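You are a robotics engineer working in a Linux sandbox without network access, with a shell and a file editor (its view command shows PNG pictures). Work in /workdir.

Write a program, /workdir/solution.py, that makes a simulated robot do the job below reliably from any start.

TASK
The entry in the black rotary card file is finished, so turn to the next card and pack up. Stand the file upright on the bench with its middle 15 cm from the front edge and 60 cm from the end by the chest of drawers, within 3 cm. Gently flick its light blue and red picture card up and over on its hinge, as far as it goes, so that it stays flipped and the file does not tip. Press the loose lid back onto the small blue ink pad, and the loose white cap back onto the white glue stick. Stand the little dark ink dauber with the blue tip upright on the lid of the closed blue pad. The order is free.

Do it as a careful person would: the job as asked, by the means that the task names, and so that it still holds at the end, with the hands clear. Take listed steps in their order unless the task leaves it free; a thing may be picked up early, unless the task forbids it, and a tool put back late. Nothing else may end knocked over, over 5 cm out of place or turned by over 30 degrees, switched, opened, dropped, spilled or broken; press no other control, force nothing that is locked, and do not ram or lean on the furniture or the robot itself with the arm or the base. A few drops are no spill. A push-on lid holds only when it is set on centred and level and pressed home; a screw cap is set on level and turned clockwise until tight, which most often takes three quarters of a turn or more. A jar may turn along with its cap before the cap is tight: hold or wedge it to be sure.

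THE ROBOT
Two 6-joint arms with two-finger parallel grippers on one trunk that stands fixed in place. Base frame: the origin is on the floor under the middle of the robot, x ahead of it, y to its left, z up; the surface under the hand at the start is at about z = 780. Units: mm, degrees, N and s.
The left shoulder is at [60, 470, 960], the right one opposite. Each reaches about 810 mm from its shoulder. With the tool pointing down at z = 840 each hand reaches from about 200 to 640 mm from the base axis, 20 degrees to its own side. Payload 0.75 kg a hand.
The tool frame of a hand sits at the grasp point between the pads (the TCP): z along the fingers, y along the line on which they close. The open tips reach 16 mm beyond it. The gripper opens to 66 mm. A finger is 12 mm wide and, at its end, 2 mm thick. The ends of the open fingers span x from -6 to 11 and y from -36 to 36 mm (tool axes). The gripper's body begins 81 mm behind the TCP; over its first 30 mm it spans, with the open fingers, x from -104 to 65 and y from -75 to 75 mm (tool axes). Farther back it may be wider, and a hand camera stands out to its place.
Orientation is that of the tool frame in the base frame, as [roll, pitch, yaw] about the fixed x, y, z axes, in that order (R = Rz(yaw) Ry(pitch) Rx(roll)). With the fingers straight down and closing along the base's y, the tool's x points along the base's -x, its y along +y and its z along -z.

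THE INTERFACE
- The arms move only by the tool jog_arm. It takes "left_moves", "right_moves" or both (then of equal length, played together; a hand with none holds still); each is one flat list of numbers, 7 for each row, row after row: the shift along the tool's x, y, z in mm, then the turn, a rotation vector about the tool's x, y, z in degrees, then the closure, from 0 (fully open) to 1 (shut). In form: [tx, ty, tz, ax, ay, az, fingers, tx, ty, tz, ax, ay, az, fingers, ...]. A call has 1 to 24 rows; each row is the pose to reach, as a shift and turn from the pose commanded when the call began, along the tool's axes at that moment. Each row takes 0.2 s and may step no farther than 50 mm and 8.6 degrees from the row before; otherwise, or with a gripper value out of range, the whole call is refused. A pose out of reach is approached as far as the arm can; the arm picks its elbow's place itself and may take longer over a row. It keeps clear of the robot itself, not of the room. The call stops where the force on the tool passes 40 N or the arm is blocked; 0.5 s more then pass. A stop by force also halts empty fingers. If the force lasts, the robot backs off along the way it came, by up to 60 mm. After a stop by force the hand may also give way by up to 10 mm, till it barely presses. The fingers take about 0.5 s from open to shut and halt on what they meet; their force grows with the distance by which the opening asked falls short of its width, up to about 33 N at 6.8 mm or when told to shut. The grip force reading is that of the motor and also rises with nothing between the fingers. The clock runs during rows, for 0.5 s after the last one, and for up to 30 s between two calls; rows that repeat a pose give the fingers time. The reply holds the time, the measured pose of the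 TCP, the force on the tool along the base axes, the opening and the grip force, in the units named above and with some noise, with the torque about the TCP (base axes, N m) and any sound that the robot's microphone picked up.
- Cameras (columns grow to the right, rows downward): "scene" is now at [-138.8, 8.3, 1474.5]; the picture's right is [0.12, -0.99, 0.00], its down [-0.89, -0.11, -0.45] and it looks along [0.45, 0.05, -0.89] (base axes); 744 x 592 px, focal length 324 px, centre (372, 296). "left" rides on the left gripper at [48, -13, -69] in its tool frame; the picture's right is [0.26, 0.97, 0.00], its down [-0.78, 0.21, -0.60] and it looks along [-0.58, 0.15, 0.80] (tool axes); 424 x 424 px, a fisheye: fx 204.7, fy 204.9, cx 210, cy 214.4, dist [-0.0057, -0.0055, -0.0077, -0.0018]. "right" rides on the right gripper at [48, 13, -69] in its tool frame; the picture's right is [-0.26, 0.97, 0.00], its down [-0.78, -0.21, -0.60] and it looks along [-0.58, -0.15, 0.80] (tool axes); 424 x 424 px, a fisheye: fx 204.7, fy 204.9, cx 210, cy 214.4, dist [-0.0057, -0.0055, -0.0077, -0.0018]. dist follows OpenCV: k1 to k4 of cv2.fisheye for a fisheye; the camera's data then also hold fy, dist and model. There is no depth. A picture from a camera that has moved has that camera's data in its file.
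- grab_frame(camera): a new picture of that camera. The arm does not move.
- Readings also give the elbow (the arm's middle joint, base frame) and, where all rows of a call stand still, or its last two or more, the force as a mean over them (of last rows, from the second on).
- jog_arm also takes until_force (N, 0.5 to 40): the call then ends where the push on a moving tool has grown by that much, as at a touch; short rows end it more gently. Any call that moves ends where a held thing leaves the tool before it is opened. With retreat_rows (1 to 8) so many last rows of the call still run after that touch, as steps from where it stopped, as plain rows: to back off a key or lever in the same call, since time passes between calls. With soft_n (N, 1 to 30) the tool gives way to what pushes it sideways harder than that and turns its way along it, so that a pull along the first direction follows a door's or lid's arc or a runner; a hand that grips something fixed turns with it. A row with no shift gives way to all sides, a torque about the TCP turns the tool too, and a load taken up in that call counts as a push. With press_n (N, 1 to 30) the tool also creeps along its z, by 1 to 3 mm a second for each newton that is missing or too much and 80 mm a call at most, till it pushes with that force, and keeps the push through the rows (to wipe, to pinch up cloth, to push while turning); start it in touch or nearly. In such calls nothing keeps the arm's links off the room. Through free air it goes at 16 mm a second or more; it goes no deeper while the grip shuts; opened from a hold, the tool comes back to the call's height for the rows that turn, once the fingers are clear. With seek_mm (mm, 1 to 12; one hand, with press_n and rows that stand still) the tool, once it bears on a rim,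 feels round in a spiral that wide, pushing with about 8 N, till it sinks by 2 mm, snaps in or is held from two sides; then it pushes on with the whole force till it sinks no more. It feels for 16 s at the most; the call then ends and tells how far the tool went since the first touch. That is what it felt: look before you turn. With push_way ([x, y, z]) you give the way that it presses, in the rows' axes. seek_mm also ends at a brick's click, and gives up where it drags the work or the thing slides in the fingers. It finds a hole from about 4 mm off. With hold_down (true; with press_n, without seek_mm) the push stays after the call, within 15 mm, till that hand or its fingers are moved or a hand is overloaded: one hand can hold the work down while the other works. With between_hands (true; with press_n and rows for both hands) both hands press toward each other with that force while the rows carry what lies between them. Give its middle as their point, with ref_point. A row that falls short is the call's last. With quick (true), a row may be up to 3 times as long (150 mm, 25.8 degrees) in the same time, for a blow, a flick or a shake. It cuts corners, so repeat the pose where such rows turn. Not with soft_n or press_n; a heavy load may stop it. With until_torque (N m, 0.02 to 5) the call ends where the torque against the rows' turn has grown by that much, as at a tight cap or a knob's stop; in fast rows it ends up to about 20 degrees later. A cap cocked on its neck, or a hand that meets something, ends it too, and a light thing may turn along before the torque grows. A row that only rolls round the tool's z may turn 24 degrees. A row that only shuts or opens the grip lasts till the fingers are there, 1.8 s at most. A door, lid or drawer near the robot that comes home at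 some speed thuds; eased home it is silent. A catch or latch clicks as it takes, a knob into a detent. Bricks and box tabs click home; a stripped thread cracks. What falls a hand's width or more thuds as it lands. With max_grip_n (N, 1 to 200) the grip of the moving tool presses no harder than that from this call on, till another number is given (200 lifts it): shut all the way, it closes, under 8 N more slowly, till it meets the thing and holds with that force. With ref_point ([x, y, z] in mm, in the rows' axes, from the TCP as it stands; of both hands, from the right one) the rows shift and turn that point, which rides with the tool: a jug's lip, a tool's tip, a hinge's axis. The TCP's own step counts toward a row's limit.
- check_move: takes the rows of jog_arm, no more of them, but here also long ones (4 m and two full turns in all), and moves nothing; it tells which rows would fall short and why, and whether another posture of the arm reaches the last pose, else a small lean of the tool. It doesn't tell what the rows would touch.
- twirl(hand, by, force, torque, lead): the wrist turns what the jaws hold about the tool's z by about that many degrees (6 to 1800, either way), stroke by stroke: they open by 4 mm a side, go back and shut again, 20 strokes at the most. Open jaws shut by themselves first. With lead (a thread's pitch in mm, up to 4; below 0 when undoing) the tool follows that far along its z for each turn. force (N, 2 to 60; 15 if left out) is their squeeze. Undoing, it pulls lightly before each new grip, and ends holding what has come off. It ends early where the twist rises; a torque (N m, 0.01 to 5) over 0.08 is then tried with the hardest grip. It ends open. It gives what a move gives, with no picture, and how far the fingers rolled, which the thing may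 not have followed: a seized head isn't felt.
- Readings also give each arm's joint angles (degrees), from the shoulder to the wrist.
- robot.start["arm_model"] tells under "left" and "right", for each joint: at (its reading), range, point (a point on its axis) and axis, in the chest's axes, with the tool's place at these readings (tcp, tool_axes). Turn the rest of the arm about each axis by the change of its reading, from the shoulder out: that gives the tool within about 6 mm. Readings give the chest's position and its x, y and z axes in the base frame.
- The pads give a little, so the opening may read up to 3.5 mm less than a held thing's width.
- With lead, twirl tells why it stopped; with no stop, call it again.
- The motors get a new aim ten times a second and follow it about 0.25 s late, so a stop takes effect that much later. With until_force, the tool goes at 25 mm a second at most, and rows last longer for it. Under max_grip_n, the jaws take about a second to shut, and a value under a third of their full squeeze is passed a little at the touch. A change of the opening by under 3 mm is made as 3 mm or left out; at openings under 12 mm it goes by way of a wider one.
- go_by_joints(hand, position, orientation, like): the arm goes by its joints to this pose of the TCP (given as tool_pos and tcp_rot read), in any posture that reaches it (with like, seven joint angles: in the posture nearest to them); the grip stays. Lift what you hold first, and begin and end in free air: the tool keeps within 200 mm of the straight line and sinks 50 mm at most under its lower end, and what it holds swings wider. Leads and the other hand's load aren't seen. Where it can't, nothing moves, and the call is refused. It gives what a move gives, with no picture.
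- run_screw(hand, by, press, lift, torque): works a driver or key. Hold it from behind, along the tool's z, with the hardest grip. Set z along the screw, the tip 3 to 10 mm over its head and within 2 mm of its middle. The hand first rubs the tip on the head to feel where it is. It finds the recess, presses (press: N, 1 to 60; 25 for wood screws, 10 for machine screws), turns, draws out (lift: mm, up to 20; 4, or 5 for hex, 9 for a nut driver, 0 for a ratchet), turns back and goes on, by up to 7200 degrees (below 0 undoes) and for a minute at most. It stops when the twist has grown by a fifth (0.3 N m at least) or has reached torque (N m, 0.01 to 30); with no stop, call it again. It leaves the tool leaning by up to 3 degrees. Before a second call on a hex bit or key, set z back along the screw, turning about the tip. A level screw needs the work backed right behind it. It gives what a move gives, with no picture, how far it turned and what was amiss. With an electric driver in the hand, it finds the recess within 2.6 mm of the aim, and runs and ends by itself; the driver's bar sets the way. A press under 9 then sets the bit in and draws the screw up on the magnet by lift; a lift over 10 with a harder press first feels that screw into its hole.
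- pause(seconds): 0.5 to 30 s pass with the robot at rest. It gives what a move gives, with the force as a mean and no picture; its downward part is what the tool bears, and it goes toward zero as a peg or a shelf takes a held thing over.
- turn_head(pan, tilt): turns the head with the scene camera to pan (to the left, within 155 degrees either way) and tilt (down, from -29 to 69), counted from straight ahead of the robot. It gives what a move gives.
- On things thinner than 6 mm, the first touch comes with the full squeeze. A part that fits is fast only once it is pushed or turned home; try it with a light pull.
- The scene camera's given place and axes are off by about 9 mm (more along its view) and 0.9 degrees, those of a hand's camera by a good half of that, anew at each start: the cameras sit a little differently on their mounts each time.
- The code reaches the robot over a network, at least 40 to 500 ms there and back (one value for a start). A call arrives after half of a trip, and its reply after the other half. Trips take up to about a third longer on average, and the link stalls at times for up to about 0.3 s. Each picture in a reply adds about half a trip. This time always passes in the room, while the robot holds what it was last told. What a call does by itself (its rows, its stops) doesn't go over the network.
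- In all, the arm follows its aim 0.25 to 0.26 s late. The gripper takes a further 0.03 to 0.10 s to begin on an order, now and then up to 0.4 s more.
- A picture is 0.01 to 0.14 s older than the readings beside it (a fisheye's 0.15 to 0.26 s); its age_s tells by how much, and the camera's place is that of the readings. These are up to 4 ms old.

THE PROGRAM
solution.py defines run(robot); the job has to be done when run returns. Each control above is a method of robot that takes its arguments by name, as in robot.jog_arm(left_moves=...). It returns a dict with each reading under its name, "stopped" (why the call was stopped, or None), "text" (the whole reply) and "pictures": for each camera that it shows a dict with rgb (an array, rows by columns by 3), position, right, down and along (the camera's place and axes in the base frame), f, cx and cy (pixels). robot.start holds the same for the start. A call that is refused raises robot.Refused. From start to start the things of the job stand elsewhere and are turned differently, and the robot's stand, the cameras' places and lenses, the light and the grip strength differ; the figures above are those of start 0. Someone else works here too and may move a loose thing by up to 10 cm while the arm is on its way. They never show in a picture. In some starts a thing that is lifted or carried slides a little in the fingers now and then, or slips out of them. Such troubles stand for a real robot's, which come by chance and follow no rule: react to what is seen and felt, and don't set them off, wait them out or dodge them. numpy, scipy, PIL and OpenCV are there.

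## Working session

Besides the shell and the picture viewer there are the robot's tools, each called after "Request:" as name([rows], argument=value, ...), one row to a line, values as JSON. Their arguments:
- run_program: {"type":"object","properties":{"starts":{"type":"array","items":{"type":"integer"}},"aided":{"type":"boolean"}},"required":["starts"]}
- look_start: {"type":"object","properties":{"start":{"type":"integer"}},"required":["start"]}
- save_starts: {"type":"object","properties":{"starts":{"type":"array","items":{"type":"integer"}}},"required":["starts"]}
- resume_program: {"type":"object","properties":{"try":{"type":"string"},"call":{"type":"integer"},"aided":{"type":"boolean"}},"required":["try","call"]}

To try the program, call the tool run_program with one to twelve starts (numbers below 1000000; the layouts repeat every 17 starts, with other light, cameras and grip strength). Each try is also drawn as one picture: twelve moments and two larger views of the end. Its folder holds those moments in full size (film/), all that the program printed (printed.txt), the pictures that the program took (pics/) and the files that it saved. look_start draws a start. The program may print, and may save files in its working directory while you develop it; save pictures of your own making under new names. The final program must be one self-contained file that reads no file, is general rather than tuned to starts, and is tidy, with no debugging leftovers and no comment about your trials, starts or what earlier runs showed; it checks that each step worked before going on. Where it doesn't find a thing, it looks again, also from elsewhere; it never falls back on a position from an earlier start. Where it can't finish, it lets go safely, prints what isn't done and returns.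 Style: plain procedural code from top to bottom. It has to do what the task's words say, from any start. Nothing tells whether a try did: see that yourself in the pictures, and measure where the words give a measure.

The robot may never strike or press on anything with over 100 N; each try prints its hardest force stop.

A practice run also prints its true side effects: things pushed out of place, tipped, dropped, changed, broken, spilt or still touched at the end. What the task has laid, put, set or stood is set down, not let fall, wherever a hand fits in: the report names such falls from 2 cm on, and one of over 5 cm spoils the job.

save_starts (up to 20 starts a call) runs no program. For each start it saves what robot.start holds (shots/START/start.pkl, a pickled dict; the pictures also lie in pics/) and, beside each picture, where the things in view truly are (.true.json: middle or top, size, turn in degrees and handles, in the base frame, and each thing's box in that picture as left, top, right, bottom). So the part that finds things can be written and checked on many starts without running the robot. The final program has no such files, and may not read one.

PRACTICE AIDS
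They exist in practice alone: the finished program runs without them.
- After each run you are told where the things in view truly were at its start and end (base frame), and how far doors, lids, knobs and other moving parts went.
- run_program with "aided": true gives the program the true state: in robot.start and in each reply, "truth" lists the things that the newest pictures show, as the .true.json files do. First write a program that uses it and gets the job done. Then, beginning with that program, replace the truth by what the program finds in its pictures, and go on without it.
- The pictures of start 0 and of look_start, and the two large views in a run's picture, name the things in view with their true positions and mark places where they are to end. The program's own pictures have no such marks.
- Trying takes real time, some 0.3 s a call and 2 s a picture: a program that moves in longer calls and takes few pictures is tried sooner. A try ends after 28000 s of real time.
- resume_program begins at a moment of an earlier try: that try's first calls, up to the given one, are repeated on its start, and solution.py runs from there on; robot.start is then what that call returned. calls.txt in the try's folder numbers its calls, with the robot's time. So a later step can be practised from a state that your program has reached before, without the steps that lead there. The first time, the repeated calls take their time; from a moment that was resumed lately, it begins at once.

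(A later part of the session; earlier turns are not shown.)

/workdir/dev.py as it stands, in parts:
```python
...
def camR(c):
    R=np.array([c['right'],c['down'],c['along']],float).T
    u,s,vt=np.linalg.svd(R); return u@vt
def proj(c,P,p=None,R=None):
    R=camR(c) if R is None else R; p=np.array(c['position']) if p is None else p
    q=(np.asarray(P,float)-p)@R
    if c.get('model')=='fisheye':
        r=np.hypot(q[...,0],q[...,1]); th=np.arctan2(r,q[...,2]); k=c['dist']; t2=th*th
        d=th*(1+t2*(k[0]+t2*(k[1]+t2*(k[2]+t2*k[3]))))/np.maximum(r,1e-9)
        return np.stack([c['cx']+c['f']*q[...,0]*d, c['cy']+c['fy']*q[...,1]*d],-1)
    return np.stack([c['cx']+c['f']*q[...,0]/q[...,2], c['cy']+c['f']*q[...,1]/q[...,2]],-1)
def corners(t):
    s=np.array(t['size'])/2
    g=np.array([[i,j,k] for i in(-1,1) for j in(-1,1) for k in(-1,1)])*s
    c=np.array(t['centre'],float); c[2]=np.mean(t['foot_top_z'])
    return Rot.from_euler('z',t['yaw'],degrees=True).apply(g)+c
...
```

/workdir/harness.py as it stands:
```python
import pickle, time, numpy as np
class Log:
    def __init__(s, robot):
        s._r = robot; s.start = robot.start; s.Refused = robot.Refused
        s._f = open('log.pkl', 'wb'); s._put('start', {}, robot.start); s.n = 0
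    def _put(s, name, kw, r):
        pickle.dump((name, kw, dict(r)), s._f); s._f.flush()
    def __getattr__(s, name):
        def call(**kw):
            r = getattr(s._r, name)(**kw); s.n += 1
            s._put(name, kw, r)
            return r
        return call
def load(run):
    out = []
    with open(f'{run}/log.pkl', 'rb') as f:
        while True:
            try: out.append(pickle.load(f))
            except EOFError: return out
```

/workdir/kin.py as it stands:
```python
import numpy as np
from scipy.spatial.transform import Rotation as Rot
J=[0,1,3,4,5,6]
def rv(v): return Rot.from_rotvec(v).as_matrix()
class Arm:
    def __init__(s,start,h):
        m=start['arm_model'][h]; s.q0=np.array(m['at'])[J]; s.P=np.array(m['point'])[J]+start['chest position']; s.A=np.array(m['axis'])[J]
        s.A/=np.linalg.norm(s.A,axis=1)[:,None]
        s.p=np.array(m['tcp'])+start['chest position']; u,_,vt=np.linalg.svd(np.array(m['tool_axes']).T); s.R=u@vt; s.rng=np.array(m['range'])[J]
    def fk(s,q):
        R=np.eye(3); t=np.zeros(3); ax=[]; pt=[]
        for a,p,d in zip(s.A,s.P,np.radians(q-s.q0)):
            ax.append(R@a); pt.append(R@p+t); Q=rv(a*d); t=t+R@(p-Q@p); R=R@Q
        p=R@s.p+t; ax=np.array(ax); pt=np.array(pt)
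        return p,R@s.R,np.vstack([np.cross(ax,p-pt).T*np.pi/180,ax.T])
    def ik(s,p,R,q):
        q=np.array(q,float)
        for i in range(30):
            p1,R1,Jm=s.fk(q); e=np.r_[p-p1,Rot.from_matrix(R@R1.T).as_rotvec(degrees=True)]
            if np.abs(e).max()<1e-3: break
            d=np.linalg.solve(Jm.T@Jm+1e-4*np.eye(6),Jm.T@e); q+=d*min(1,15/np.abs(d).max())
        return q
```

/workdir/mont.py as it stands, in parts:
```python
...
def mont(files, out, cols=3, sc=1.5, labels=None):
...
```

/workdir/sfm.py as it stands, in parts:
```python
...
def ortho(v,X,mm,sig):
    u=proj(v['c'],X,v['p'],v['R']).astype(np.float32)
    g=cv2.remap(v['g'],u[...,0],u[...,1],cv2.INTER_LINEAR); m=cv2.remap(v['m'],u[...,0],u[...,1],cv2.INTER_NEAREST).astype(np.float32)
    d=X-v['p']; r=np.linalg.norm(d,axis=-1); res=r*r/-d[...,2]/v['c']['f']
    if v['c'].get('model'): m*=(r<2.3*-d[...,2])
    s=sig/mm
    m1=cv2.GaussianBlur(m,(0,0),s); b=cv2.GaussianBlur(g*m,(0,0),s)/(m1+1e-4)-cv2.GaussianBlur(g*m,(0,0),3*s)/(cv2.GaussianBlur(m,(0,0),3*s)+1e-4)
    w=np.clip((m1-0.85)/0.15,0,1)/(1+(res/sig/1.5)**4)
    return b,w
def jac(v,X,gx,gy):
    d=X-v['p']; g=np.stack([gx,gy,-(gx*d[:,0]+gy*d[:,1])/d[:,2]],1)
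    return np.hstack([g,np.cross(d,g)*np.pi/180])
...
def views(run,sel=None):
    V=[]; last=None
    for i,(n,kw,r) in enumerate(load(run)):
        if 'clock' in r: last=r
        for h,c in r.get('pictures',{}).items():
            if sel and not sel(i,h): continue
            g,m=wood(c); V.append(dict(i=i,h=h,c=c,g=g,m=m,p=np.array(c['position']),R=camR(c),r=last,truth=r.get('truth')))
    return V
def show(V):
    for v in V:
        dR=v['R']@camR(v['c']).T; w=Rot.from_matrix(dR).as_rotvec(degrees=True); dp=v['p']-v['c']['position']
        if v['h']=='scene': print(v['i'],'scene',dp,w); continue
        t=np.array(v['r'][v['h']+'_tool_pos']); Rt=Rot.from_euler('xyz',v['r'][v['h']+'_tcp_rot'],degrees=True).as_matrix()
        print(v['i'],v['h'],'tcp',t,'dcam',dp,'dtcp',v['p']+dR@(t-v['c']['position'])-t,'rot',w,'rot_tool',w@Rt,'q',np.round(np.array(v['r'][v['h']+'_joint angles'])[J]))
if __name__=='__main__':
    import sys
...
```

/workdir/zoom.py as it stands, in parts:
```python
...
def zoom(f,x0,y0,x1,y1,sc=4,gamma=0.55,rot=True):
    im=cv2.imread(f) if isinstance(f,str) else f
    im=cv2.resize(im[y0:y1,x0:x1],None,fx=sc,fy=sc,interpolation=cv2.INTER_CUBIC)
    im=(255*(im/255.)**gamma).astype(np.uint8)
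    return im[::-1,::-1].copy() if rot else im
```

```bash
cd /workdir; python3 - <<'EOF'
s=open('sfm.py').read()
s=s.replace("if v['c'].get('model'): m*=(r<2.3*-d[...,2])","if v['c'].get('model'): m*=(r<2.5*-d[...,2])&(d@v['R'][:,2]>0.5*r)")
s=s.replace("if __name__=='__main__':",'''def mask_things(v,things):
    for t in things:
        if t['name'] in ('glue stick','glue stick cap','rotary card file','blue ink pad','blue ink pad lid','blue ink dauber'):
            t=dict(t); t['size']=np.array(t['size'])+([14,14,6] if t['name']!='rotary card file' else [25,25,10])
            P=corners(t); d=P-v['p']
            if ((d@v['R'][:,2])/np.linalg.norm(d,axis=1)).min()<0.1: continue
            u=proj(v['c'],P,v['p'],v['R']); cv2.fillConvexPoly(v['m'],cv2.convexHull(u.astype(np.int32)),0)
def bundle(V,box,sched,prior=(8,3),cell=24,verbose=True,ref=None):
    n=len(V)
    for mm,sig in sched:
        c=int(round(cell/mm)); nx=int((box[1]-box[0])/mm)//c; ny=int((box[3]-box[2])/mm)//c
        xs=box[0]+np.arange(nx*c)*mm; ys=box[2]+np.arange(ny*c)*mm
        X=np.stack(list(np.meshgrid(xs,ys,indexing='ij'))+[np.full((len(xs),len(ys)),Z)],-1).astype(np.float32)
        Sb=np.zeros(X.shape[:2],np.float32); Sw=Sb.copy(); O=[]
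        for v in V:
            if v['c'].get('model'):
                rr=2.3*(v['p'][2]-Z); a0,a1=np.clip([(v['p'][0]-rr-box[0])/mm//c,(v['p'][0]+rr-box[0])/mm//c+1],0,nx).astype(int); b0,b1=np.clip([(v['p'][1]-rr-box[2])/mm//c,(v['p'][1]+rr-box[2])/mm//c+1],0,ny).astype(int)
            else: a0,a1,b0,b1=0,nx,0,ny
            sl=np.s_[a0*c:a1*c,b0*c:b1*c]
            b,w=ortho(v,X[sl],mm,sig); w=w.astype(np.float32); b=b/(1.5*np.median(np.abs(b[w>0.3*w.max()]))+1e-6); b=np.clip(b,-4,4)
            O.append((b,w,sl,(a0,a1,b0,b1))); Sb[sl]+=b*w; Sw[sl]+=w
        Xc=X.reshape(nx,c,ny,c,3).mean((1,3))
        H=np.zeros((6*n,6*n)); B=np.zeros(6*n); Hk=np.zeros((nx,ny,2,2))+1e-3*np.eye(2); Bk=np.zeros((nx,ny,2)); C=np.zeros((nx,ny,2,6*n),np.float32); sc=[]
        for i,(v,(b,w,sl,(a0,a1,b0,b1))) in enumerate(zip(V,O)):
            ow=Sw[sl]-w; M=(Sb[sl]-b*w)/(ow+1e-2); ww=w*ow/(ow+w+1e-3)*(ow>0.1)
            k=ww>0.3*ww.max(); sc.append(np.corrcoef(b[k],M[k])[0,1])
            gain=1/(1.5*np.median(np.abs(M[k]))); M=M*gain
            r=b-M; ww=ww/(1+r*r)**2*(mm/sig)**2/10
            gx,gy=np.gradient(M,mm); hx,hy=np.gradient(b,mm)
            cs=lambda a:cv2.resize(a.astype(np.float32),(b1-b0,a1-a0),interpolation=cv2.INTER_AREA)*c*c
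            h=np.stack([np.stack([cs(ww*gx*gx),cs(ww*gx*gy)],-1),np.stack([cs(ww*gx*gy),cs(ww*gy*gy)],-1)],-1); g=np.stack([cs(ww*gx*r),cs(ww*gy*r)],-1)
            P=Xc[a0:a1,b0:b1].reshape(-1,3); N=len(P); Jm=np.stack([jac(v,P,np.ones(N),np.zeros(N)),jac(v,P,np.zeros(N),np.ones(N))],1)
            hJ=h.reshape(N,2,2)@Jm
            H[6*i:6*i+6,6*i:6*i+6]+=np.einsum('nai,naj->ij',Jm,hJ); B[6*i:6*i+6]+=np.einsum('nai,na->i',Jm,g.reshape(N,2))
            Hk[a0:a1,b0:b1]+=h; Bk[a0:a1,b0:b1]+=g; C[a0:a1,b0:b1,:,6*i:6*i+6]=hJ.reshape(a1-a0,b1-b0,2,6)
        Hi=np.linalg.inv(Hk); HC=(Hi@C).reshape(-1,6*n); C=C.reshape(-1,6*n)
        H-=C.T@HC; B-=HC.T@Bk.ravel()
        for i,v in enumerate(V):
            v['H']=H[6*i:6*i+6,6*i:6*i+6].copy()
            p0,R0=v.get('prior',(v['c']['position'],camR(v['c'])))
            e=np.r_[v['p']-p0,Rot.from_matrix(v['R']@R0.T).as_rotvec(degrees=True)]
            wv=1/np.repeat(prior if v['c'].get('model') else (9,0.9),3)**2
            H[range(6*i,6*i+6),range(6*i,6*i+6)]+=wv; B[6*i:6*i+6]-=wv*e
        d=np.linalg.solve(H,B).reshape(n,6)
        for v,x,q in zip(V,d,sc): v['p']=v['p']+x[:3]; v['R']=rv(np.radians(x[3:]))@v['R']; v['score']=q
        if verbose: print(mm,sig,'step',np.abs(d).max(0),np.median(np.abs(d),0),'score',np.percentile(sc,[0,10,50]),flush=True)
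    return Sb/(Sw+1e-2),Sw
if __name__=='__main__':
    import sys
    run=sys.argv[1]
    V=views(run,lambda i,h:i>0); th={}
    for v in V:
        for t in v['truth']: th[t['name']]=t
    for v in V: mask_things(v,th.values())
    ox=th['bench front strip']['top'][0]-360; oy=th['bench front strip']['top'][1]-280
    t=time.time()
    M,W=bundle(V,(240+ox,640+ox,-535+oy,560+oy),[(3,8)]*6+[(2,4)]*6+[(1.33,2)]*6+[(0.8,1.0)]*8)
    print(time.time()-t); show(V)
    cv2.imwrite('v/a.png',np.clip(128+M*40,0,255))
    pickle.dump([{k:v[k] for k in ('i','h','p','R','r','score','H')}|{'c':{a:b for a,b in v['c'].items() if a!='rgb'}} for v in V],open(run+'/sfm.pkl','wb'))
if 0:''')
open('sfm.py','w').write(s)
EOF
python3 sfm.py runs/004_start23
```

```text
3 8 step [2.39 2.85 2.98 0.47 0.66 1.05] [0.87 0.59 0.64 0.14 0.16 0.28] score [0.02 0.27 0.61]
3 8 step [1.2  1.38 1.36 0.49 0.47 0.94] [0.4  0.32 0.3  0.09 0.11 0.25] score [0.07 0.3  0.66]
3 8 step [1.18 1.08 1.13 0.39 0.45 0.85] [0.33 0.22 0.18 0.09 0.09 0.2 ] score [0.08 0.33 0.68]
3 8 step [1.05 0.86 1.1  0.29 0.45 0.62] [0.25 0.17 0.14 0.07 0.08 0.14] score [0.1  0.37 0.71]
3 8 step [1.06 0.89 0.92 0.25 0.4  0.66] [0.21 0.16 0.14 0.06 0.05 0.07] score [0.12 0.43 0.73]
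3 8 step [0.64 0.75 0.75 0.24 0.31 0.68] [0.1  0.12 0.14 0.05 0.04 0.06] score [0.14 0.48 0.75]
2 4 step [2.97 2.04 2.66 0.53 0.54 0.54] [0.98 0.51 0.69 0.15 0.19 0.23] score [0.06 0.36 0.73]
2 4 step [1.55 1.36 1.82 0.34 0.48 0.47] [0.49 0.26 0.36 0.11 0.12 0.21] score [0.1  0.38 0.76]
2 4 step [1.83 0.8  1.34 0.23 0.46 0.45] [0.29 0.21 0.24 0.08 0.07 0.15] score [0.13 0.41 0.77]
2 4 step [1.6  0.91 0.96 0.24 0.37 0.44] [0.17 0.19 0.15 0.05 0.05 0.1 ] score [0.15 0.42 0.76]
2 4 step [1.05 1.16 0.85 0.26 0.28 0.39] [0.13 0.14 0.13 0.03 0.04 0.07] score [0.16 0.44 0.77]
2 4 step [0.92 1.23 1.01 0.32 0.2  0.4 ] [0.1  0.1  0.12 0.03 0.03 0.04] score [0.18 0.45 0.77]
1.33 2 step [3.12 1.79 1.65 0.39 0.79 0.28] [0.36 0.28 0.28 0.08 0.13 0.09] score [0.06 0.38 0.84]
1.33 2 step [2.34 1.35 1.23 0.31 0.58 0.26] [0.18 0.18 0.17 0.04 0.09 0.08] score [0.06 0.38 0.85]
1.33 2 step [1.63 1.14 0.9  0.24 0.4  0.24] [0.14 0.19 0.15 0.02 0.07 0.06] score [0.05 0.39 0.85]
1.33 2 step [1.05 1.12 0.6  0.23 0.25 0.22] [0.1  0.15 0.16 0.02 0.05 0.05] score [0.05 0.39 0.85]
1.33 2 step [0.66 0.98 0.49 0.22 0.17 0.21] [0.09 0.14 0.15 0.01 0.04 0.04] score [0.05 0.39 0.85]
1.33 2 step [0.56 0.92 0.41 0.23 0.14 0.18] [0.07 0.11 0.12 0.01 0.03 0.03] score [0.05 0.39 0.85]
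0.8 1.0 step [0.59 0.7  0.62 0.14 0.18 0.18] [0.12 0.17 0.2  0.02 0.05 0.03] score [-0.03  0.51  0.88]
0.8 1.0 step [0.44 0.57 0.58 0.13 0.13 0.18] [0.08 0.12 0.18 0.01 0.04 0.03] score [-0.04  0.53  0.88]
0.8 1.0 step [0.41 0.55 0.54 0.11 0.12 0.16] [0.06 0.1  0.16 0.01 0.03 0.02] score [-0.05  0.55  0.88]
0.8 1.0 step [0.37 0.56 0.51 0.11 0.11 0.16] [0.05 0.09 0.15 0.   0.02 0.02] score [-0.05  0.57  0.89]
0.8 1.0 step [0.34 0.57 0.48 0.11 0.1  0.15] [0.04 0.08 0.14 0.   0.01 0.02] score [-0.06  0.59  0.89]
0.8 1.0 step [0.45 0.54 0.45 0.11 0.13 0.15] [0.03 0.07 0.13 0.   0.01 0.01] score [-0.07  0.61  0.89]
0.8 1.0 step [0.54 0.51 0.42 0.1  0.15 0.14] [0.03 0.06 0.11 0.   0.01 0.01] score [-0.08  0.63  0.89]
0.8 1.0 step [0.6  0.46 0.4  0.1  0.17 0.14] [0.02 0.06 0.11 0.   0.01 0.01] score [-0.08  0.64  0.89]
98.23013734817505
4 scene [ 5.09 17.02  9.  ] [-1.32  1.21 -0.08]
6 left tcp [367.  311.4 932.1] dcam [ 6.16  0.03 -2.36] dtcp [ 4.25  2.13 -3.81] rot [0.24 1.39 1.7 ] rot_tool [-1.4   0.3  -1.69] q [ 27. -13. 135.   1.  28.  57.]
8 left tcp [488.2 320.8 933.9] dcam [ 4.39  1.58 -1.53] dtcp [ 1.41  3.34 -0.6 ] rot [1.22 0.96 2.11] rot_tool [-1.4  -0.67 -2.12] q [19. 22. 84.  0. 74. 83.]
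10 left tcp [466.6 206.7 948. ] dcam [ 4.88  2.47 -1.62] dtcp [ 2.77  5.43 -1.03] rot [1.46 0.62 2.1 ] rot_tool [-1.55 -0.21 -2.12] q [33. 27. 73.  0. 81. 64.]
12 left tcp [382.6 259.1 904. ] dcam [ 5.71  0.47 -0.51] dtcp [ 4.55  3.76 -0.67] rot [1.41 0.59 1.94] rot_tool [-1.34  0.67 -1.96] q [ 33.  12. 104.   0.  64.  31.]
14 left tcp [450.6 360.1 928.2] dcam [ 4.39  0.1  -1.87] dtcp [ 1.7   2.12 -2.18] rot [0.65 1.17 1.95] rot_tool [-1.49 -0.06 -1.83] q [ 16.   6. 110.   0.  51.  62.]
16 left tcp [446.7 275.  919.5] dcam [ 5.14  1.54 -1.37] dtcp [ 2.64  4.09 -0.73] rot [1.35 0.81 2.04] rot_tool [-1.55 -0.26 -2.04] q [27. 19. 92.  0. 70. 68.]
18 left tcp [523.8 312.9 932.8] dcam [ 3.89  1.52 -1.03] dtcp [ 0.9   3.28 -0.07] rot [1.26 0.97 2.14] rot_tool [-1.4  -0.7  -2.15] q [19. 29. 73.  0. 79. 83.]
20 left tcp [420.7 351.9 878.8] dcam [ 5.05 -0.69 -1.16] dtcp [ 2.84  1.6  -1.82] rot [0.62 1.14 1.86] rot_tool [-1.39  0.38 -1.75] q [ 18.   6. 120.   0.  40.  47.]
22 left tcp [420.6 352.7 878.9] dcam [ 5.01 -0.66 -1.14] dtcp [ 2.83  1.63 -1.77] rot [0.64 1.12 1.83] rot_tool [-1.39  0.37 -1.72] q [ 18.   6. 120.   0.  40.  46.]
24 left tcp [488.5 286.5 924.9] dcam [1.81 0.03 0.83] dtcp [ 1.84  3.1  -0.14] rot [1.26 0.64 2.07] rot_tool [-0.44  1.32 -2.08] q [ 23.  25.  81.   0.  75. -21.]
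26 left tcp [420.2 309.6 909. ] dcam [1.95 0.44 0.52] dtcp [ 2.82  2.63 -0.61] rot [1.21 0.67 2.25] rot_tool [ 0.52  1.23 -2.28] q [ 24.  14. 102.   0.  66. -58.]
28 left tcp [452.7 369.1 904.5] dcam [0.72 0.51 0.45] dtcp [ 1.44  1.42 -0.24] rot [0.9  0.85 2.04] rot_tool [ 1.09  0.54 -2.06] q [ 14.  15. 100.   0.  65. -96.]
30 left tcp [432.2 365.2 907.5] dcam [ 1.2  -0.23  0.33] dtcp [ 1.95  1.1  -0.55] rot [0.99 0.8  2.05] rot_tool [ 0.95  0.79 -2.08] q [ 16.  12. 104.   0.  65. -84.]
32 left tcp [432.6 312.9 872.6] dcam [ 1.37  0.79 -0.31] dtcp [ 2.18  2.22 -1.2 ] rot [0.49 0.92 1.92] rot_tool [ 0.73  0.9  -1.85] q [ 23.  11. 115.   1.  40. -68.]
34 left tcp [417.8 223.2 919.6] dcam [ 2.44  1.23 -1.4 ] dtcp [ 3.1   3.45 -2.76] rot [0.35 1.   1.81] rot_tool [-0.31  1.14 -1.73] q [ 34.   5. 117.   0.  30. -16.]
36 left tcp [474.3 252.5 898. ] dcam [2.09 0.73 0.87] dtcp [ 2.32  3.74 -0.09] rot [1.25 0.56 2.07] rot_tool [-0.42  1.29 -2.08] q [ 28.  27.  84.   0.  70. -20.]
38 left tcp [556.8 265.4 930.1] dcam [-0.86  2.85  0.99] dtcp [0.24 3.85 0.18] rot [1.05 0.65 2.22] rot_tool [ 0.98  0.7  -2.24] q [ 22.  41.  53.   0.  87. -90.]
40 left tcp [557.2 265.4 930.4] dcam [-0.72  2.51  0.91] dtcp [0.33 3.61 0.05] rot [1.12 0.67 2.2 ] rot_tool [ 1.02  0.76 -2.22] q [ 22.  41.  53.   0.  87. -90.]
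42 left tcp [440.3 251.1 890.3] dcam [ 1.32  2.19 -2.3 ] dtcp [ 2.2   2.83 -2.72] rot [-0.01  1.1   1.66] rot_tool [ 0.88  0.45 -1.73] q [ 30.   9. 118.   1.  25. -81.]
44 left tcp [456.4 262.2 912. ] dcam [ 1.94  0.69 -0.05] dtcp [ 2.26  3.35 -1.27] rot [0.75 0.82 1.99] rot_tool [-0.39  1.26 -1.85] q [ 28.  14. 103.   0.  49. -19.]
46 left tcp [423.5 337.  914.9] dcam [ 1.24 -0.88 -1.92] dtcp [ 1.96  0.9  -2.96] rot [0.01 1.02 1.75] rot_tool [ 0.3   1.05 -1.7 ] q [ 20.  -3. 128.   1.  27. -46.]
48 left tcp [416.6 395.5 959.3] dcam [ 0.9  -1.88 -1.96] dtcp [ 1.42  0.17 -3.  ] rot [-0.04  0.95  1.85] rot_tool [ 0.17  1.12 -1.75] q [ 12. -11. 127.   0.  36. -44.]
50 left tcp [443.9 294.4 903.9] dcam [ 3.11  0.31 -0.39] dtcp [ 2.61  3.18 -1.5 ] rot [0.76 0.88 1.92] rot_tool [-0.85  1.07 -1.78] q [ 24.  10. 110.   0.  46.   2.]
52 left tcp [506.1 228.  914. ] dcam [ 4.08  2.31 -1.51] dtcp [ 1.93  4.24 -2.63] rot [0.33 1.34 1.67] rot_tool [-1.42 -0.05 -1.63] q [ 28.  17. 101.   0.  33.  71.]
54 left tcp [505.9 297.5 953.4] dcam [ 2.9   0.03 -0.3 ] dtcp [ 1.34  3.27 -0.48] rot [1.33 0.75 2.06] rot_tool [-1.36  0.64 -2.08] q [21. 26. 74.  0. 81. 25.]
56 left tcp [526.  369.5 958.5] dcam [ 3.15  0.92 -1.4 ] dtcp [-0.03  2.42 -0.42] rot [1.18 1.06 2.17] rot_tool [-1.4  -0.66 -2.2 ] q [12. 26. 73.  0. 82. 81.]
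58 left tcp [526.7 370.5 958.9] dcam [ 3.15  1.08 -1.29] dtcp [-0.    2.53 -0.36] rot [1.12 1.05 2.18] rot_tool [-1.37 -0.62 -2.2 ] q [12. 26. 73.  0. 82. 80.]
60 left tcp [551.8 364.9 885.5] dcam [ 2.52 -0.33  0.43] dtcp [0.2  2.36 0.44] rot [1.16 1.   1.99] rot_tool [-1.43  0.47 -2.01] q [12. 34. 73.  0. 74. 35.]
62 left tcp [473.2 370.2 937.8] dcam [ 1.21 -1.15 -0.27] dtcp [ 0.92  1.61 -1.4 ] rot [0.64 0.88 1.99] rot_tool [-0.51  1.22 -1.84] q [ 14.   8. 104.   0.  54. -19.]
64 left tcp [447.5 281.8 911.2] dcam [ 4.62  0.79 -1.  ] dtcp [ 2.78  3.42 -1.71] rot [0.78 1.04 1.88] rot_tool [-1.42  0.37 -1.75] q [ 26.  11. 107.   0.  47.  46.]
66 left tcp [506.7 276.5 945.4] dcam [ 2.27  0.44 -0.46] dtcp [ 1.35  3.47 -1.44] rot [0.83 0.9  2.  ] rot_tool [-1.16  0.88 -1.83] q [23. 18. 89.  0. 59. 15.]
68 left tcp [410.6 299.5 914.2] dcam [ 6.02  0.92 -1.42] dtcp [ 3.75  3.68 -0.98] rot [1.36 0.79 1.99] rot_tool [-1.55  0.01 -2.01] q [ 26.  12. 103.   0.  66.  57.]
70 left tcp [435.5 228.9 962.9] dcam [ 5.6   3.01 -2.27] dtcp [ 3.07  5.38 -1.31] rot [1.42 0.64 2.15] rot_tool [-1.38 -0.69 -2.15] q [33. 19. 83.  0. 79. 84.]
72 left tcp [420.1 247.2 947.5] dcam [ 4.58  0.83 -0.48] dtcp [ 3.73  4.3  -0.77] rot [1.45 0.52 2.04] rot_tool [-1.26  0.82 -2.07] q [32. 16. 90.  0. 76. 20.]
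74 left tcp [470.3 177.6 930.7] dcam [ 4.88  2.87 -1.27] dtcp [ 2.89  5.93 -0.74] rot [1.47 0.59 2.11] rot_tool [-1.56 -0.12 -2.12] q [35. 32. 68.  0. 81. 62.]
76 left tcp [470.5 177.3 930.7] dcam [ 4.89  2.96 -1.23] dtcp [ 2.88  6.01 -0.67] rot [1.48 0.59 2.1 ] rot_tool [-1.57 -0.13 -2.11] q [35. 32. 67.  0. 81. 63.]
80 right tcp [ 403.5 -201.4  931.8] dcam [-3.   -2.88 -0.21] dtcp [-5.47 -1.82  0.29] rot [ 0.54 -0.42  3.49] rot_tool [ 0.51 -0.46 -3.49] q [ 38.  19.  89.  -0.  73. -58.]
82 right tcp [ 480.3 -143.9  931.9] dcam [-4.41 -1.25  0.95] dtcp [-3.66 -0.08  1.84] rot [-1.01 -1.68  3.07] rot_tool [ 1.9  -0.55 -3.06] q [38. 39. 56.  0. 86. -5.]
84 right tcp [438.2 -92.6 931.9] dcam [-2.06 -2.28  4.78] dtcp [-2.95 -2.79  4.44] rot [-0.37 -1.25  2.81] rot_tool [ 1.11  0.72 -2.8 ] q [ 45.  40.  55.   0.  86. -61.]
86 right tcp [ 449.  -101.9  940.2] dcam [-4.35 -1.93  1.1 ] dtcp [-5.95 -2.    0.25] rot [-1.64 -3.04  3.35] rot_tool [ 1.59  0.65 -4.5 ] q [ 43.  20.  90.   0.  42. -61.]
88 right tcp [421.8 -81.6 946.4] dcam [  4.92  -4.65 -11.31] dtcp [  1.24  -2.35 -10.32] rot [ 0.5  -0.7   3.49] rot_tool [-0.55 -1.61 -3.16] q [ 47.  19.  90.  -0.  42. -41.]
90 right tcp [ 419.5 -150.3  935.9] dcam [-4.89 -0.51  2.9 ] dtcp [-6.47 -2.    2.1 ] rot [-0.72 -1.19  3.63] rot_tool [ 0.77  1.19 -3.62] q [ 42.  27.  75.   0.  78. -74.]
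92 right tcp [ 473.2 -253.   941.8] dcam [-9.03  2.34 -2.23] dtcp [-10.21   3.6   -2.49] rot [-2.32 -1.37  3.88] rot_tool [ 1.65  0.59 -4.38] q [ 28.  16.  93.  -0.  58. -24.]
94 right tcp [ 563.5 -292.1  966. ] dcam [-9.87 -5.55 -4.15] dtcp [-8.28 -6.29 -2.92] rot [-1.67 -0.42  1.89] rot_tool [ 1.33 -1.11 -1.88] q [19. 39. 49.  0. 93. 45.]
96 right tcp [ 563.6 -292.   966. ] dcam [-10.1   -5.32  -4.18] dtcp [-8.46 -6.12 -2.89] rot [-1.71 -0.48  1.88] rot_tool [ 1.34 -1.18 -1.87] q [19. 39. 49.  0. 93. 45.]
98 right tcp [ 499.7 -385.8  916.9] dcam [-13.93   2.16  -6.15] dtcp [-11.4    1.77  -4.94] rot [-1.72  0.07  3.6 ] rot_tool [ 1.43 -1.19 -3.53] q [11. 23. 86.  0. 74. 52.]
100 right tcp [ 416.1 -372.7  963.1] dcam [-16.89  -1.54  -7.29] dtcp [-12.15  -2.53  -4.36] rot [-2.69 -1.81  3.75] rot_tool [-1.08 -0.79 -4.77] q [ 15. -11. 126.   1.  36.  94.]
102 right tcp [ 381.5 -304.9  944. ] dcam [-6.56  2.08 -4.78] dtcp [-1.88  2.25 -3.05] rot [-1.73 -0.95  4.78] rot_tool [ 0.55 -1.91 -4.77] q [ 27.   4. 107.   0.  68.  73.]
104 right tcp [ 435.2 -290.8  965.4] dcam [-6.81 -1.76 -4.59] dtcp [-2.88 -1.79 -3.  ] rot [-1.59 -0.86  3.9 ] rot_tool [ 0.56 -1.76 -3.89] q [25. 13. 91.  0. 76. 70.]
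106 right tcp [ 402.9 -265.7  930.6] dcam [-5.65  3.68 -3.05] dtcp [-3.47  6.1  -1.85] rot [-1.3  -1.17  4.7 ] rot_tool [ 1.5  -1.15 -4.64] q [31. 13. 98.  0. 71. 27.]
108 right tcp [ 363.6 -175.5  930.5] dcam [-1.49  3.86 -0.88] dtcp [2.29 6.5  1.14] rot [-1.32 -1.92  4.99] rot_tool [ 1.12 -2.08 -4.97] q [44. 16. 93.  0. 71. 51.]
110 right tcp [ 422.1 -186.7  955.4] dcam [-2.39 -0.43 -1.01] dtcp [1.58 0.97 0.94] rot [-1.37 -1.71  4.02] rot_tool [ 0.76 -2.1  -4.  ] q [38. 22. 80.  0. 79. 57.]
112 right tcp [ 484.3 -217.4  943.1] dcam [-5.11 -2.   -2.25] dtcp [-0.96 -2.67  0.6 ] rot [-2.68 -1.73  3.48] rot_tool [ 0.44 -2.28 -4.11] q [31. 20. 86.  0. 61. 76.]
114 right tcp [ 484.  -218.4  943.5] dcam [-5.01 -2.04 -2.17] dtcp [-0.89 -2.7   0.64] rot [-2.65 -1.69  3.48] rot_tool [ 0.43 -2.25 -4.1 ] q [31. 20. 86.  0. 61. 77.]
116 right tcp [ 552.2 -321.2  933. ] dcam [-11.11  -3.08  -5.06] dtcp [-9.02 -4.2  -3.52] rot [-2.03 -0.21  2.59] rot_tool [ 1.44 -1.47 -2.57] q [17. 34. 64.  0. 82. 57.]
118 right tcp [ 440.3 -366.6  935.9] dcam [ 1.36 -5.15  2.7 ] dtcp [ 1.   -2.37  2.38] rot [0.72 0.29 1.72] rot_tool [-1.49  0.2  -1.13] q [ 15.  -4. 124.   0.  31.   4.]
120 right tcp [ 426.4 -328.   931.5] dcam [-8.39  2.58 -4.81] dtcp [-4.82  3.3  -3.34] rot [-1.72 -0.61  4.48] rot_tool [ 1.11 -1.47 -4.47] q [ 21.  11. 101.   0.  68.  54.]
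122 right tcp [ 519.8 -325.1  963.8] dcam [-11.34  -1.93  -5.59] dtcp [-9.08 -2.09 -4.24] rot [-1.72 -0.63  2.8 ] rot_tool [ 1.31 -1.31 -2.8 ] q [18. 26. 72.  0. 83. 42.]
124 right tcp [ 549.6 -215.   929.6] dcam [-9.17 -1.41 -0.47] dtcp [-9.1  -1.61 -0.5 ] rot [-1.38 -0.86  2.05] rot_tool [ 1.58  0.47 -2.04] q [ 28.  45.  45.   0.  91. -21.]
126 right tcp [ 489.7 -177.7  912.6] dcam [-6.77 -2.06  1.94] dtcp [-8.18 -2.98  1.39] rot [-0.62 -0.59  2.57] rot_tool [ 0.42  0.86 -2.53] q [ 34.  38.  61.  -0.  83. -73.]
128 right tcp [ 444.5 -102.9  914.3] dcam [-0.98  3.25 -4.34] dtcp [-4.04  5.46 -4.74] rot [-2.13 -2.17  4.34] rot_tool [ 0.64  0.21 -5.26] q [ 44.  22.  93.   0.  38. -25.]
130 right tcp [ 537.5 -118.   935.1] dcam [ 9.38  3.39 10.79] dtcp [7.22 2.63 8.18] rot [-2.77  1.35  1.91] rot_tool [ 1.05  2.68 -2.21] q [36. 42. 51. -0. 72.  3.]
132 right tcp [ 538.6 -119.3  934.9] dcam [-0.26 -5.13  6.76] dtcp [-0.45 -3.32  7.39] rot [-1.24 -1.12  2.83] rot_tool [ 0.89 -0.23 -3.16] q [36. 42. 51.  0. 73.  3.]
134 right tcp [ 478.7 -122.7  970.6] dcam [-5.24 -4.89  0.88] dtcp [-2.61 -3.35  2.91] rot [-0.69 -2.3   2.63] rot_tool [ 1.35 -2.   -2.61] q [40. 42. 42. -0. 96. 22.]
136 right tcp [ 532.3 -177.7  947.7] dcam [ -2.72 -15.66  -5.15] dtcp [ -5.11 -12.27  -2.79] rot [ 1.62 -0.82  2.82] rot_tool [-0.37 -2.62 -2.06] q [ 32.  24.  83.  -0.  46. -46.]
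138 right tcp [508.1 -70.8 950.6] dcam [-8.63 -6.43  1.4 ] dtcp [-7.75 -5.16  3.3 ] rot [-0.84 -3.87  2.99] rot_tool [ 3.21 -0.8  -3.7 ] q [ 42.  44.  45.  -0.  77. -31.]
140 right tcp [517.8 -40.  920.7] dcam [ 5.9  -0.36 -3.94] dtcp [ 4.04  3.75 -3.67] rot [ 0.25 -0.1   3.33] rot_tool [-1.64  0.15 -2.91] q [43. 41. 59.  0. 53. 14.]
142 right tcp [402.9  12.4 935.6] dcam [ 7.45 -0.14  2.36] dtcp [6.65 3.47 3.46] rot [-1.27 -1.5   4.01] rot_tool [ 0.01  0.19 -4.46] q [55. 32. 72.  0. 49. 36.]
144 right tcp [364.3 -96.3 930.5] dcam [11.94  5.64 -0.24] dtcp [13.74  7.27  0.14] rot [-1.63  0.64  5.06] rot_tool [ 1.79 -0.11 -5.04] q [51. 28. 74.  0. 79. 72.]
146 right tcp [ 420.  -128.1  947.3] dcam [-2.29  2.06 -0.24] dtcp [1.08 3.76 2.  ] rot [-1.52 -2.24  3.98] rot_tool [ 1.65 -2.18 -3.96] q [44. 30. 68.  0. 82. 41.]
148 right tcp [363.4 -54.  916. ] dcam [8.83 4.7  2.67] dtcp [7.84 8.14 2.95] rot [-1.66 -0.89  5.11] rot_tool [ 0.87  0.44 -5.36] q [54. 26. 82. -0. 60. 30.]
150 right tcp [363.1 -54.1 916.3] dcam [11.22  2.1   1.76] dtcp [9.51 6.2  1.62] rot [-0.99 -0.23  5.14] rot_tool [ 0.    0.75 -5.19] q [54. 26. 82. -0. 60. 30.][ WARN:0@99.587] global loadsave.cpp:1063 imwrite_ Unsupported depth image for selected encoder is fallbacked to CV_8U.
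```

View /workdir/v/a.png

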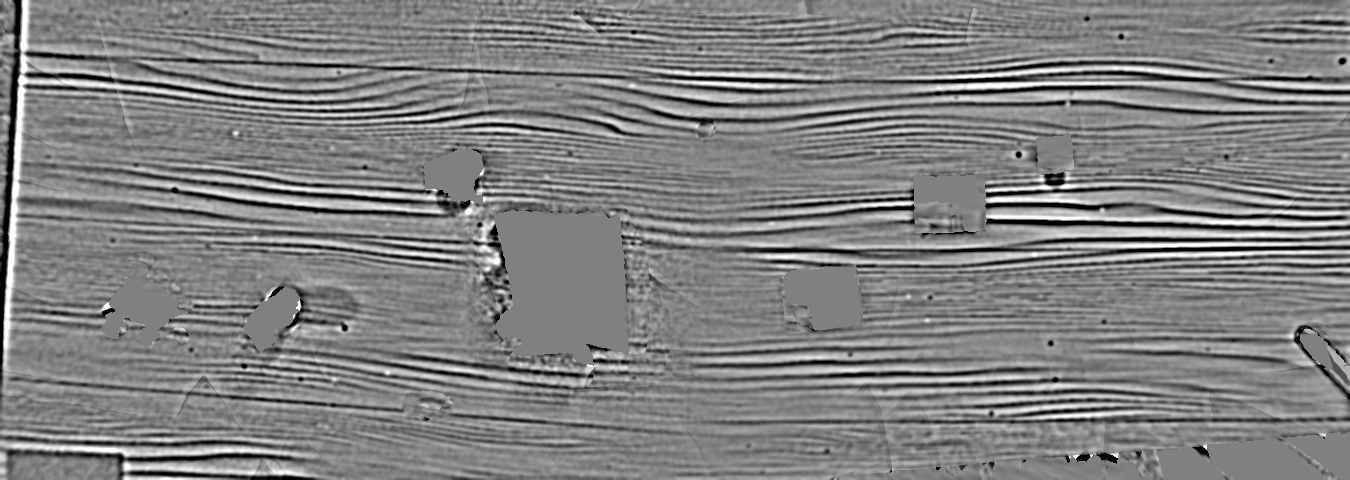

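```bash
cd /workdir; cat > fitk.py <<'EOF'
from dev import *; from harness import load; from kin import *
import sys
def grav(A,q):
    R=np.eye(3); t=np.zeros(3); ax=[]; pt=[]
    for a,p,d in zip(A.A,A.P,np.radians(q-A.q0)):
        ax.append(R@a); pt.append(R@p+t); Q=rv(a*d); t=t+R@(p-Q@p); R=R@Q
    p=R@A.p+t; Rt=R@A.R
    ms=[(0.8,(pt[1]+pt[2])/2,2),(0.7,(pt[2]+pt[4])/2,4),(0.6,p-120*Rt[:,2]+5*Rt[:,0],6)]
    tau=np.zeros(6)
    for m,c,n in ms:
        for j in range(n): tau[j]+=np.cross(c-pt[j],[0,0,-9.81*m/1000])@ax[j]
    return tau
def data(run,h):
    L=load(run); A=Arm(L[0][2],h); V=[v for v in pickle.load(open(run+'/sfm.pkl','rb')) if v['h']==h and v['score']>0.7]
    for v in V:
        r=v['r']; v['pm']=np.array(r[h+'_tool_pos']); v['Rm']=Rot.from_euler('xyz',r[h+'_tcp_rot'],degrees=True).as_matrix()
        v['q']=A.ik(v['pm'],v['Rm'],np.array(r[h+'_joint angles'])[J]); v['tau']=grav(A,v['q'])
        prev=[x[2] for x in L[:v['i']] if 'clock' in x[2]]
        dq=np.zeros(6)
        for a in prev[::-1]:
            d=v['q']-np.array(a[h+'_joint angles'])[J]; dq=np.where((dq==0)&(np.abs(d)>0.7),d,dq)
        v['dir']=np.sign(dq)
    return A,V
def fit(A,V,terms,quiet=False):
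    names={'off':6,'cam':6,'gauge':4,'flex':6,'play':6,'dir':6,'base':3,'len':3,'cos':6,'sin':6}
    sig={'off':3,'cam':np.r_[5,5,5,.6,.6,.6],'gauge':np.r_[10,10,3,1],'flex':1,'play':1,'dir':1,'base':np.r_[1,1,5],'len':3,'cos':1,'sin':1}
    def unpack(x):
        P={k:np.zeros(n) for k,n in names.items()}; i=0
        for k in terms: P[k]=x[i:i+names[k]]*sig[k]; i+=names[k]
        return P
    def model(P,v):
        q=v['q']+P['off']+P['flex']*v['tau']+P['play']*np.tanh(v['tau']/0.03)+P['dir']*v['dir']+P['cos']*np.cos(np.radians(v['q']))+P['sin']*np.sin(np.radians(v['q']))
        p,R,_=A.fk(q)
        pc=v['Rm'].T@(v['c']['position']-v['pm']); Rc=v['Rm'].T@camR(v['c'])
        pp=p+R@(pc+P['cam'][:3]); RR=R@rv(np.radians(P['cam'][3:]))@Rc
        G=rv(np.radians([P['base'][0],P['base'][1],P['gauge'][2]])); o=np.array([450,0,780])
        return o+(1+P['gauge'][3]/100)*G@(pp-o)+[P['gauge'][0],P['gauge'][1],P['base'][2]],G@RR
    def res(x):
        P=unpack(x); o=[]
        for v in V:
            p,R=model(P,v); o.append(np.r_[(v['p']-p)/0.4,Rot.from_matrix(v['R']@R.T).as_rotvec(degrees=True)/0.1])
        return np.r_[np.ravel(o),x]
    n=sum(names[k] for k in terms); s=least_squares(res,np.zeros(n),loss='soft_l1',f_scale=2)
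    e=s.fun[:-n].reshape(-1,6)*[.4,.4,.4,.1,.1,.1]; P=unpack(s.x)
    print(terms,'rms',np.sqrt((e**2).mean(0)))
    if not quiet:
        for k in terms: print('     ',k,P[k])
    return P,e,model
if __name__=='__main__':
    A,V=data(sys.argv[1],sys.argv[2]); print(len(V))
    b=['off','cam','gauge']
    for t in (b,b+['flex'],b+['flex','play'],b+['flex','dir'],b+['flex','base'],b+['flex','play','dir','base'],b+['flex','cos','sin']): fit(A,V,t)
EOF
python3 fitk.py runs/004_start23 left
```

```text
36
['off', 'cam', 'gauge'] rms [0.31 0.22 0.32 0.03 0.04 0.07]
      off [-0.55 -0.22  0.03 -0.74  1.37  2.13]
      cam [ 0.3  -0.55 -0.89 -0.18 -0.05 -0.1 ]
      gauge [ 1.32  0.08 -0.47 -1.46]
['off', 'cam', 'gauge', 'flex'] rms [0.29 0.19 0.29 0.03 0.05 0.07]
      off [-0.53  0.2  -0.14 -0.73  1.31  2.11]
      cam [ 0.33 -0.52 -1.79 -0.18 -0.04 -0.1 ]
      gauge [ 0.86  0.58 -0.44 -1.5 ]
      flex [ 0.   -0.04  0.01  0.58 -0.35  0.28]
['off', 'cam', 'gauge', 'flex', 'play'] rms [0.29 0.19 0.29 0.04 0.05 0.06]
      off [-0.53  0.17 -0.13 -0.73  1.31  2.11]
      cam [ 0.35 -0.53 -1.77 -0.18 -0.04 -0.1 ]
      gauge [ 0.86  0.58 -0.44 -1.5 ]
      flex [-0.   -0.04  0.01 -0.01 -0.26  0.  ]
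      play [-0.    0.02 -0.01  0.04 -0.01  0.09]
['off', 'cam', 'gauge', 'flex', 'dir'] rms [0.29 0.19 0.29 0.03 0.05 0.06]
      off [-0.52  0.21 -0.18 -0.73  1.3   2.1 ]
      cam [ 0.32 -0.52 -1.81 -0.17 -0.04 -0.1 ]
      gauge [ 0.86  0.54 -0.43 -1.47]
      flex [ 0.   -0.04  0.02  0.55 -0.31  0.26]
      dir [-0.01 -0.01 -0.    0.02  0.01  0.01]
['off', 'cam', 'gauge', 'flex', 'base'] rms [0.24 0.17 0.2  0.04 0.03 0.06]
      off [-0.56 -0.29 -0.1  -0.59  1.74  2.08]
      cam [ 0.26 -0.53 -2.73 -0.16 -0.04 -0.08]
      gauge [ 0.61  1.01 -0.47 -1.43]
      flex [-0.   -0.   -0.1   0.73 -0.22  0.23]
      base [ 0.18  0.06 -5.35]
['off', 'cam', 'gauge', 'flex', 'play', 'dir', 'base'] rms [0.23 0.17 0.21 0.03 0.04 0.05]
      off [-0.55 -0.29 -0.14 -0.58  1.74  2.08]
      cam [ 0.29 -0.53 -2.71 -0.16 -0.02 -0.08]
      gauge [ 0.62  0.97 -0.46 -1.38]
      flex [ 0.   -0.   -0.09  0.01 -0.33 -0.  ]
      play [ 0.   -0.03 -0.02  0.06  0.01  0.03]
      dir [-0.   -0.01 -0.01  0.03 -0.01  0.01]
      base [ 0.19  0.08 -5.68]
['off', 'cam', 'gauge', 'flex', 'cos', 'sin'] rms [0.23 0.18 0.25 0.03 0.04 0.06]
      off [-0.34  1.1  -0.46 -0.67  1.09  2.13]
      cam [ 0.36 -0.54 -1.99 -0.17 -0.04 -0.09]
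      gauge [ 0.89  0.29 -0.49 -1.57]
      flex [-0.   -0.37  0.18  0.2   0.26  0.06]
      cos [-0.26  0.19 -0.02 -0.07 -0.07 -0.01]
      sin [ 0.    1.75 -0.    0.15  0.22 -0.04]
```

```bash
cd /workdir; python3 -c "
from dev import *; from harness import load; from zoom import *; from mont import mont
L=load('runs/003_start10'); ims=[]
for i in (29,31,33,35,37):
    r=L[i-1][2]; c=L[i][2]['pictures']['left']; w=r['left_width']
    t=np.array(r['left_tool_pos']); R=Rot.from_euler('xyz',r['left_tcp_rot'],degrees=True).as_matrix()
    print(w,R.T@(c['position']-t),R.T@c['along'],c['f'],c['cx'],c['cy'])
    im=zoom(c['rgb'][...,::-1].copy(),120,140,320,300,4.5,0.6,False)
    for s in (-1,1):
      for x,z in ((0,16),(6,16),(-6,16),(0,0)):
        u=proj(c,t+R@[x,s*w/2,z]); cv2.circle(im,tuple(((u-[120,140]+.5)*4.5).astype(int)),2,(0,255,0),-1)
    ims.append(im)
mont(ims[:2]+ims[3:],'v/a.png',2,1)
for s in range(17):
  r=pickle.load(open(f'shots/{s}/start.pkl','rb'))
  for h in ('left','right'):
    c=r['pictures'][h]; t=np.array(r[h+'_tool_pos']); R=Rot.from_euler('xyz',r[h+'_tcp_rot'],degrees=True).as_matrix()
    print(s,h,R.T@(c['position']-t),R.T@c['along'],c['f'],c['cx'],c['cy'],c['dist'],r[h+'_width'])
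"
```

```text
66.0 [ 47.91 -12.67 -69.05] [-0.58  0.15  0.8 ] 204.7 210.0 214.4
45.9 [ 47.91 -12.56 -69.03] [-0.58  0.15  0.8 ] 204.7 210.0 214.4
33.0 [ 47.75 -12.54 -69.19] [-0.58  0.15  0.8 ] 204.7 210.0 214.4
16.0 [ 47.83 -12.5  -69.17] [-0.58  0.15  0.8 ] 204.7 210.0 214.4
0.0 [ 47.64 -12.38 -69.12] [-0.58  0.15  0.8 ] 204.7 210.0 214.4
0 left [ 47.76 -12.88 -69.28] [-0.58  0.15  0.8 ] 204.7 210.0 214.4 [-0.01 -0.01 -0.01 -0.  ] 66.0
0 right [ 46.71  12.5  -69.31] [-0.58 -0.15  0.8 ] 204.7 210.0 214.4 [-0.01 -0.01 -0.01 -0.  ] 66.0
1 left [ 47.83 -12.22 -69.29] [-0.58  0.15  0.8 ] 204.7 210.0 214.4 [-0.01 -0.01 -0.01 -0.  ] 65.9
1 right [ 46.54  12.56 -69.29] [-0.57 -0.15  0.8 ] 204.7 210.0 214.4 [-0.01 -0.01 -0.01 -0.  ] 65.9
2 left [ 47.97 -12.45 -68.34] [-0.58  0.15  0.8 ] 204.7 210.0 214.4 [-0.01 -0.01 -0.01 -0.  ] 66.0
2 right [ 47.11  12.72 -69.38] [-0.58 -0.15  0.8 ] 204.7 210.0 214.4 [-0.01 -0.01 -0.01 -0.  ] 66.0
3 left [ 47.68 -12.66 -68.92] [-0.58  0.15  0.8 ] 204.7 210.0 214.4 [-0.01 -0.01 -0.01 -0.  ] 66.0
3 right [ 48.58  12.08 -69.29] [-0.58 -0.15  0.8 ] 204.7 210.0 214.4 [-0.01 -0.01 -0.01 -0.  ] 66.0
4 left [ 47.98 -12.6  -69.08] [-0.58  0.15  0.8 ] 204.7 210.0 214.4 [-0.01 -0.01 -0.01 -0.  ] 66.0
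4 right [ 46.85  12.7  -69.31] [-0.58 -0.15  0.8 ] 204.7 210.0 214.4 [-0.01 -0.01 -0.01 -0.  ] 66.0
5 left [ 48.02 -12.38 -68.93] [-0.58  0.15  0.8 ] 204.7 210.0 214.4 [-0.01 -0.01 -0.01 -0.  ] 65.9
5 right [ 46.36  12.68 -69.29] [-0.58 -0.15  0.8 ] 204.7 210.0 214.4 [-0.01 -0.01 -0.01 -0.  ] 65.9
6 left [ 47.58 -12.76 -69.03] [-0.58  0.15  0.8 ] 204.7 210.0 214.4 [-0.01 -0.01 -0.01 -0.  ] 66.0
6 right [ 47.96  11.91 -69.53] [-0.58 -0.15  0.8 ] 204.7 210.0 214.4 [-0.01 -0.01 -0.01 -0.  ] 66.0
7 left [ 47.76 -12.6  -69.06] [-0.58  0.15  0.8 ] 204.7 210.0 214.4 [-0.01 -0.01 -0.01 -0.  ] 66.0
7 right [ 46.79  12.47 -69.61] [-0.58 -0.15  0.8 ] 204.7 210.0 214.4 [-0.01 -0.01 -0.01 -0.  ] 66.0
8 left [ 47.78 -12.66 -69.02] [-0.58  0.15  0.8 ] 204.7 210.0 214.4 [-0.01 -0.01 -0.01 -0.  ] 66.0
8 right [ 48.86  12.28 -69.27] [-0.58 -0.15  0.8 ] 204.7 210.0 214.4 [-0.01 -0.01 -0.01 -0.  ] 66.0
9 left [ 47.74 -12.3  -69.63] [-0.58  0.15  0.8 ] 204.7 210.0 214.4 [-0.01 -0.01 -0.01 -0.  ] 66.0
9 right [ 47.9   13.46 -69.15] [-0.58 -0.15  0.8 ] 204.7 210.0 214.4 [-0.01 -0.01 -0.01 -0.  ] 66.0
10 left [ 47.86 -12.76 -69.4 ] [-0.58  0.15  0.8 ] 204.7 210.0 214.4 [-0.01 -0.01 -0.01 -0.  ] 66.0
10 right [ 47.68  11.58 -69.29] [-0.58 -0.15  0.8 ] 204.7 210.0 214.4 [-0.01 -0.01 -0.01 -0.  ] 66.0
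11 left [ 47.96 -12.46 -69.11] [-0.58  0.15  0.8 ] 204.7 210.0 214.4 [-0.01 -0.01 -0.01 -0.  ] 66.0
11 right [ 47.4   13.6  -69.21] [-0.58 -0.15  0.8 ] 204.7 210.0 214.4 [-0.01 -0.01 -0.01 -0.  ] 66.0
12 left [ 47.86 -12.56 -69.3 ] [-0.58  0.16  0.8 ] 204.7 210.0 214.4 [-0.01 -0.01 -0.01 -0.  ] 66.0
12 right [ 47.06  13.   -69.17] [-0.58 -0.15  0.8 ] 204.7 210.0 214.4 [-0.01 -0.01 -0.01 -0.  ] 66.0
13 left [ 47.64 -12.28 -69.26] [-0.57  0.15  0.8 ] 204.7 210.0 214.4 [-0.01 -0.01 -0.01 -0.  ] 66.1
13 right [ 46.56  13.2  -69.23] [-0.58 -0.15  0.8 ] 204.7 210.0 214.4 [-0.01 -0.01 -0.01 -0.  ] 66.1
14 left [ 47.78 -12.78 -69.3 ] [-0.58  0.15  0.8 ] 204.7 210.0 214.4 [-0.01 -0.01 -0.01 -0.  ] 66.1
14 right [ 48.09  11.56 -69.41] [-0.58 -0.15  0.8 ] 204.7 210.0 214.4 [-0.01 -0.01 -0.01 -0.  ] 66.1
15 left [ 47.56 -12.74 -69.23] [-0.58  0.15  0.8 ] 204.7 210.0 214.4 [-0.01 -0.01 -0.01 -0.  ] 65.9
15 right [ 47.98  13.42 -69.36] [-0.58 -0.15  0.8 ] 204.7 210.0 214.4 [-0.01 -0.01 -0.01 -0.  ] 65.9
16 left [ 47.48 -12.84 -68.95] [-0.58  0.15  0.8 ] 204.7 210.0 214.4 [-0.01 -0.01 -0.01 -0.  ] 66.1
16 right [ 47.91  11.19 -69.58] [-0.58 -0.15  0.8 ] 204.7 210.0 214.4 [-0.01 -0.01 -0.01 -0.  ] 66.1
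```

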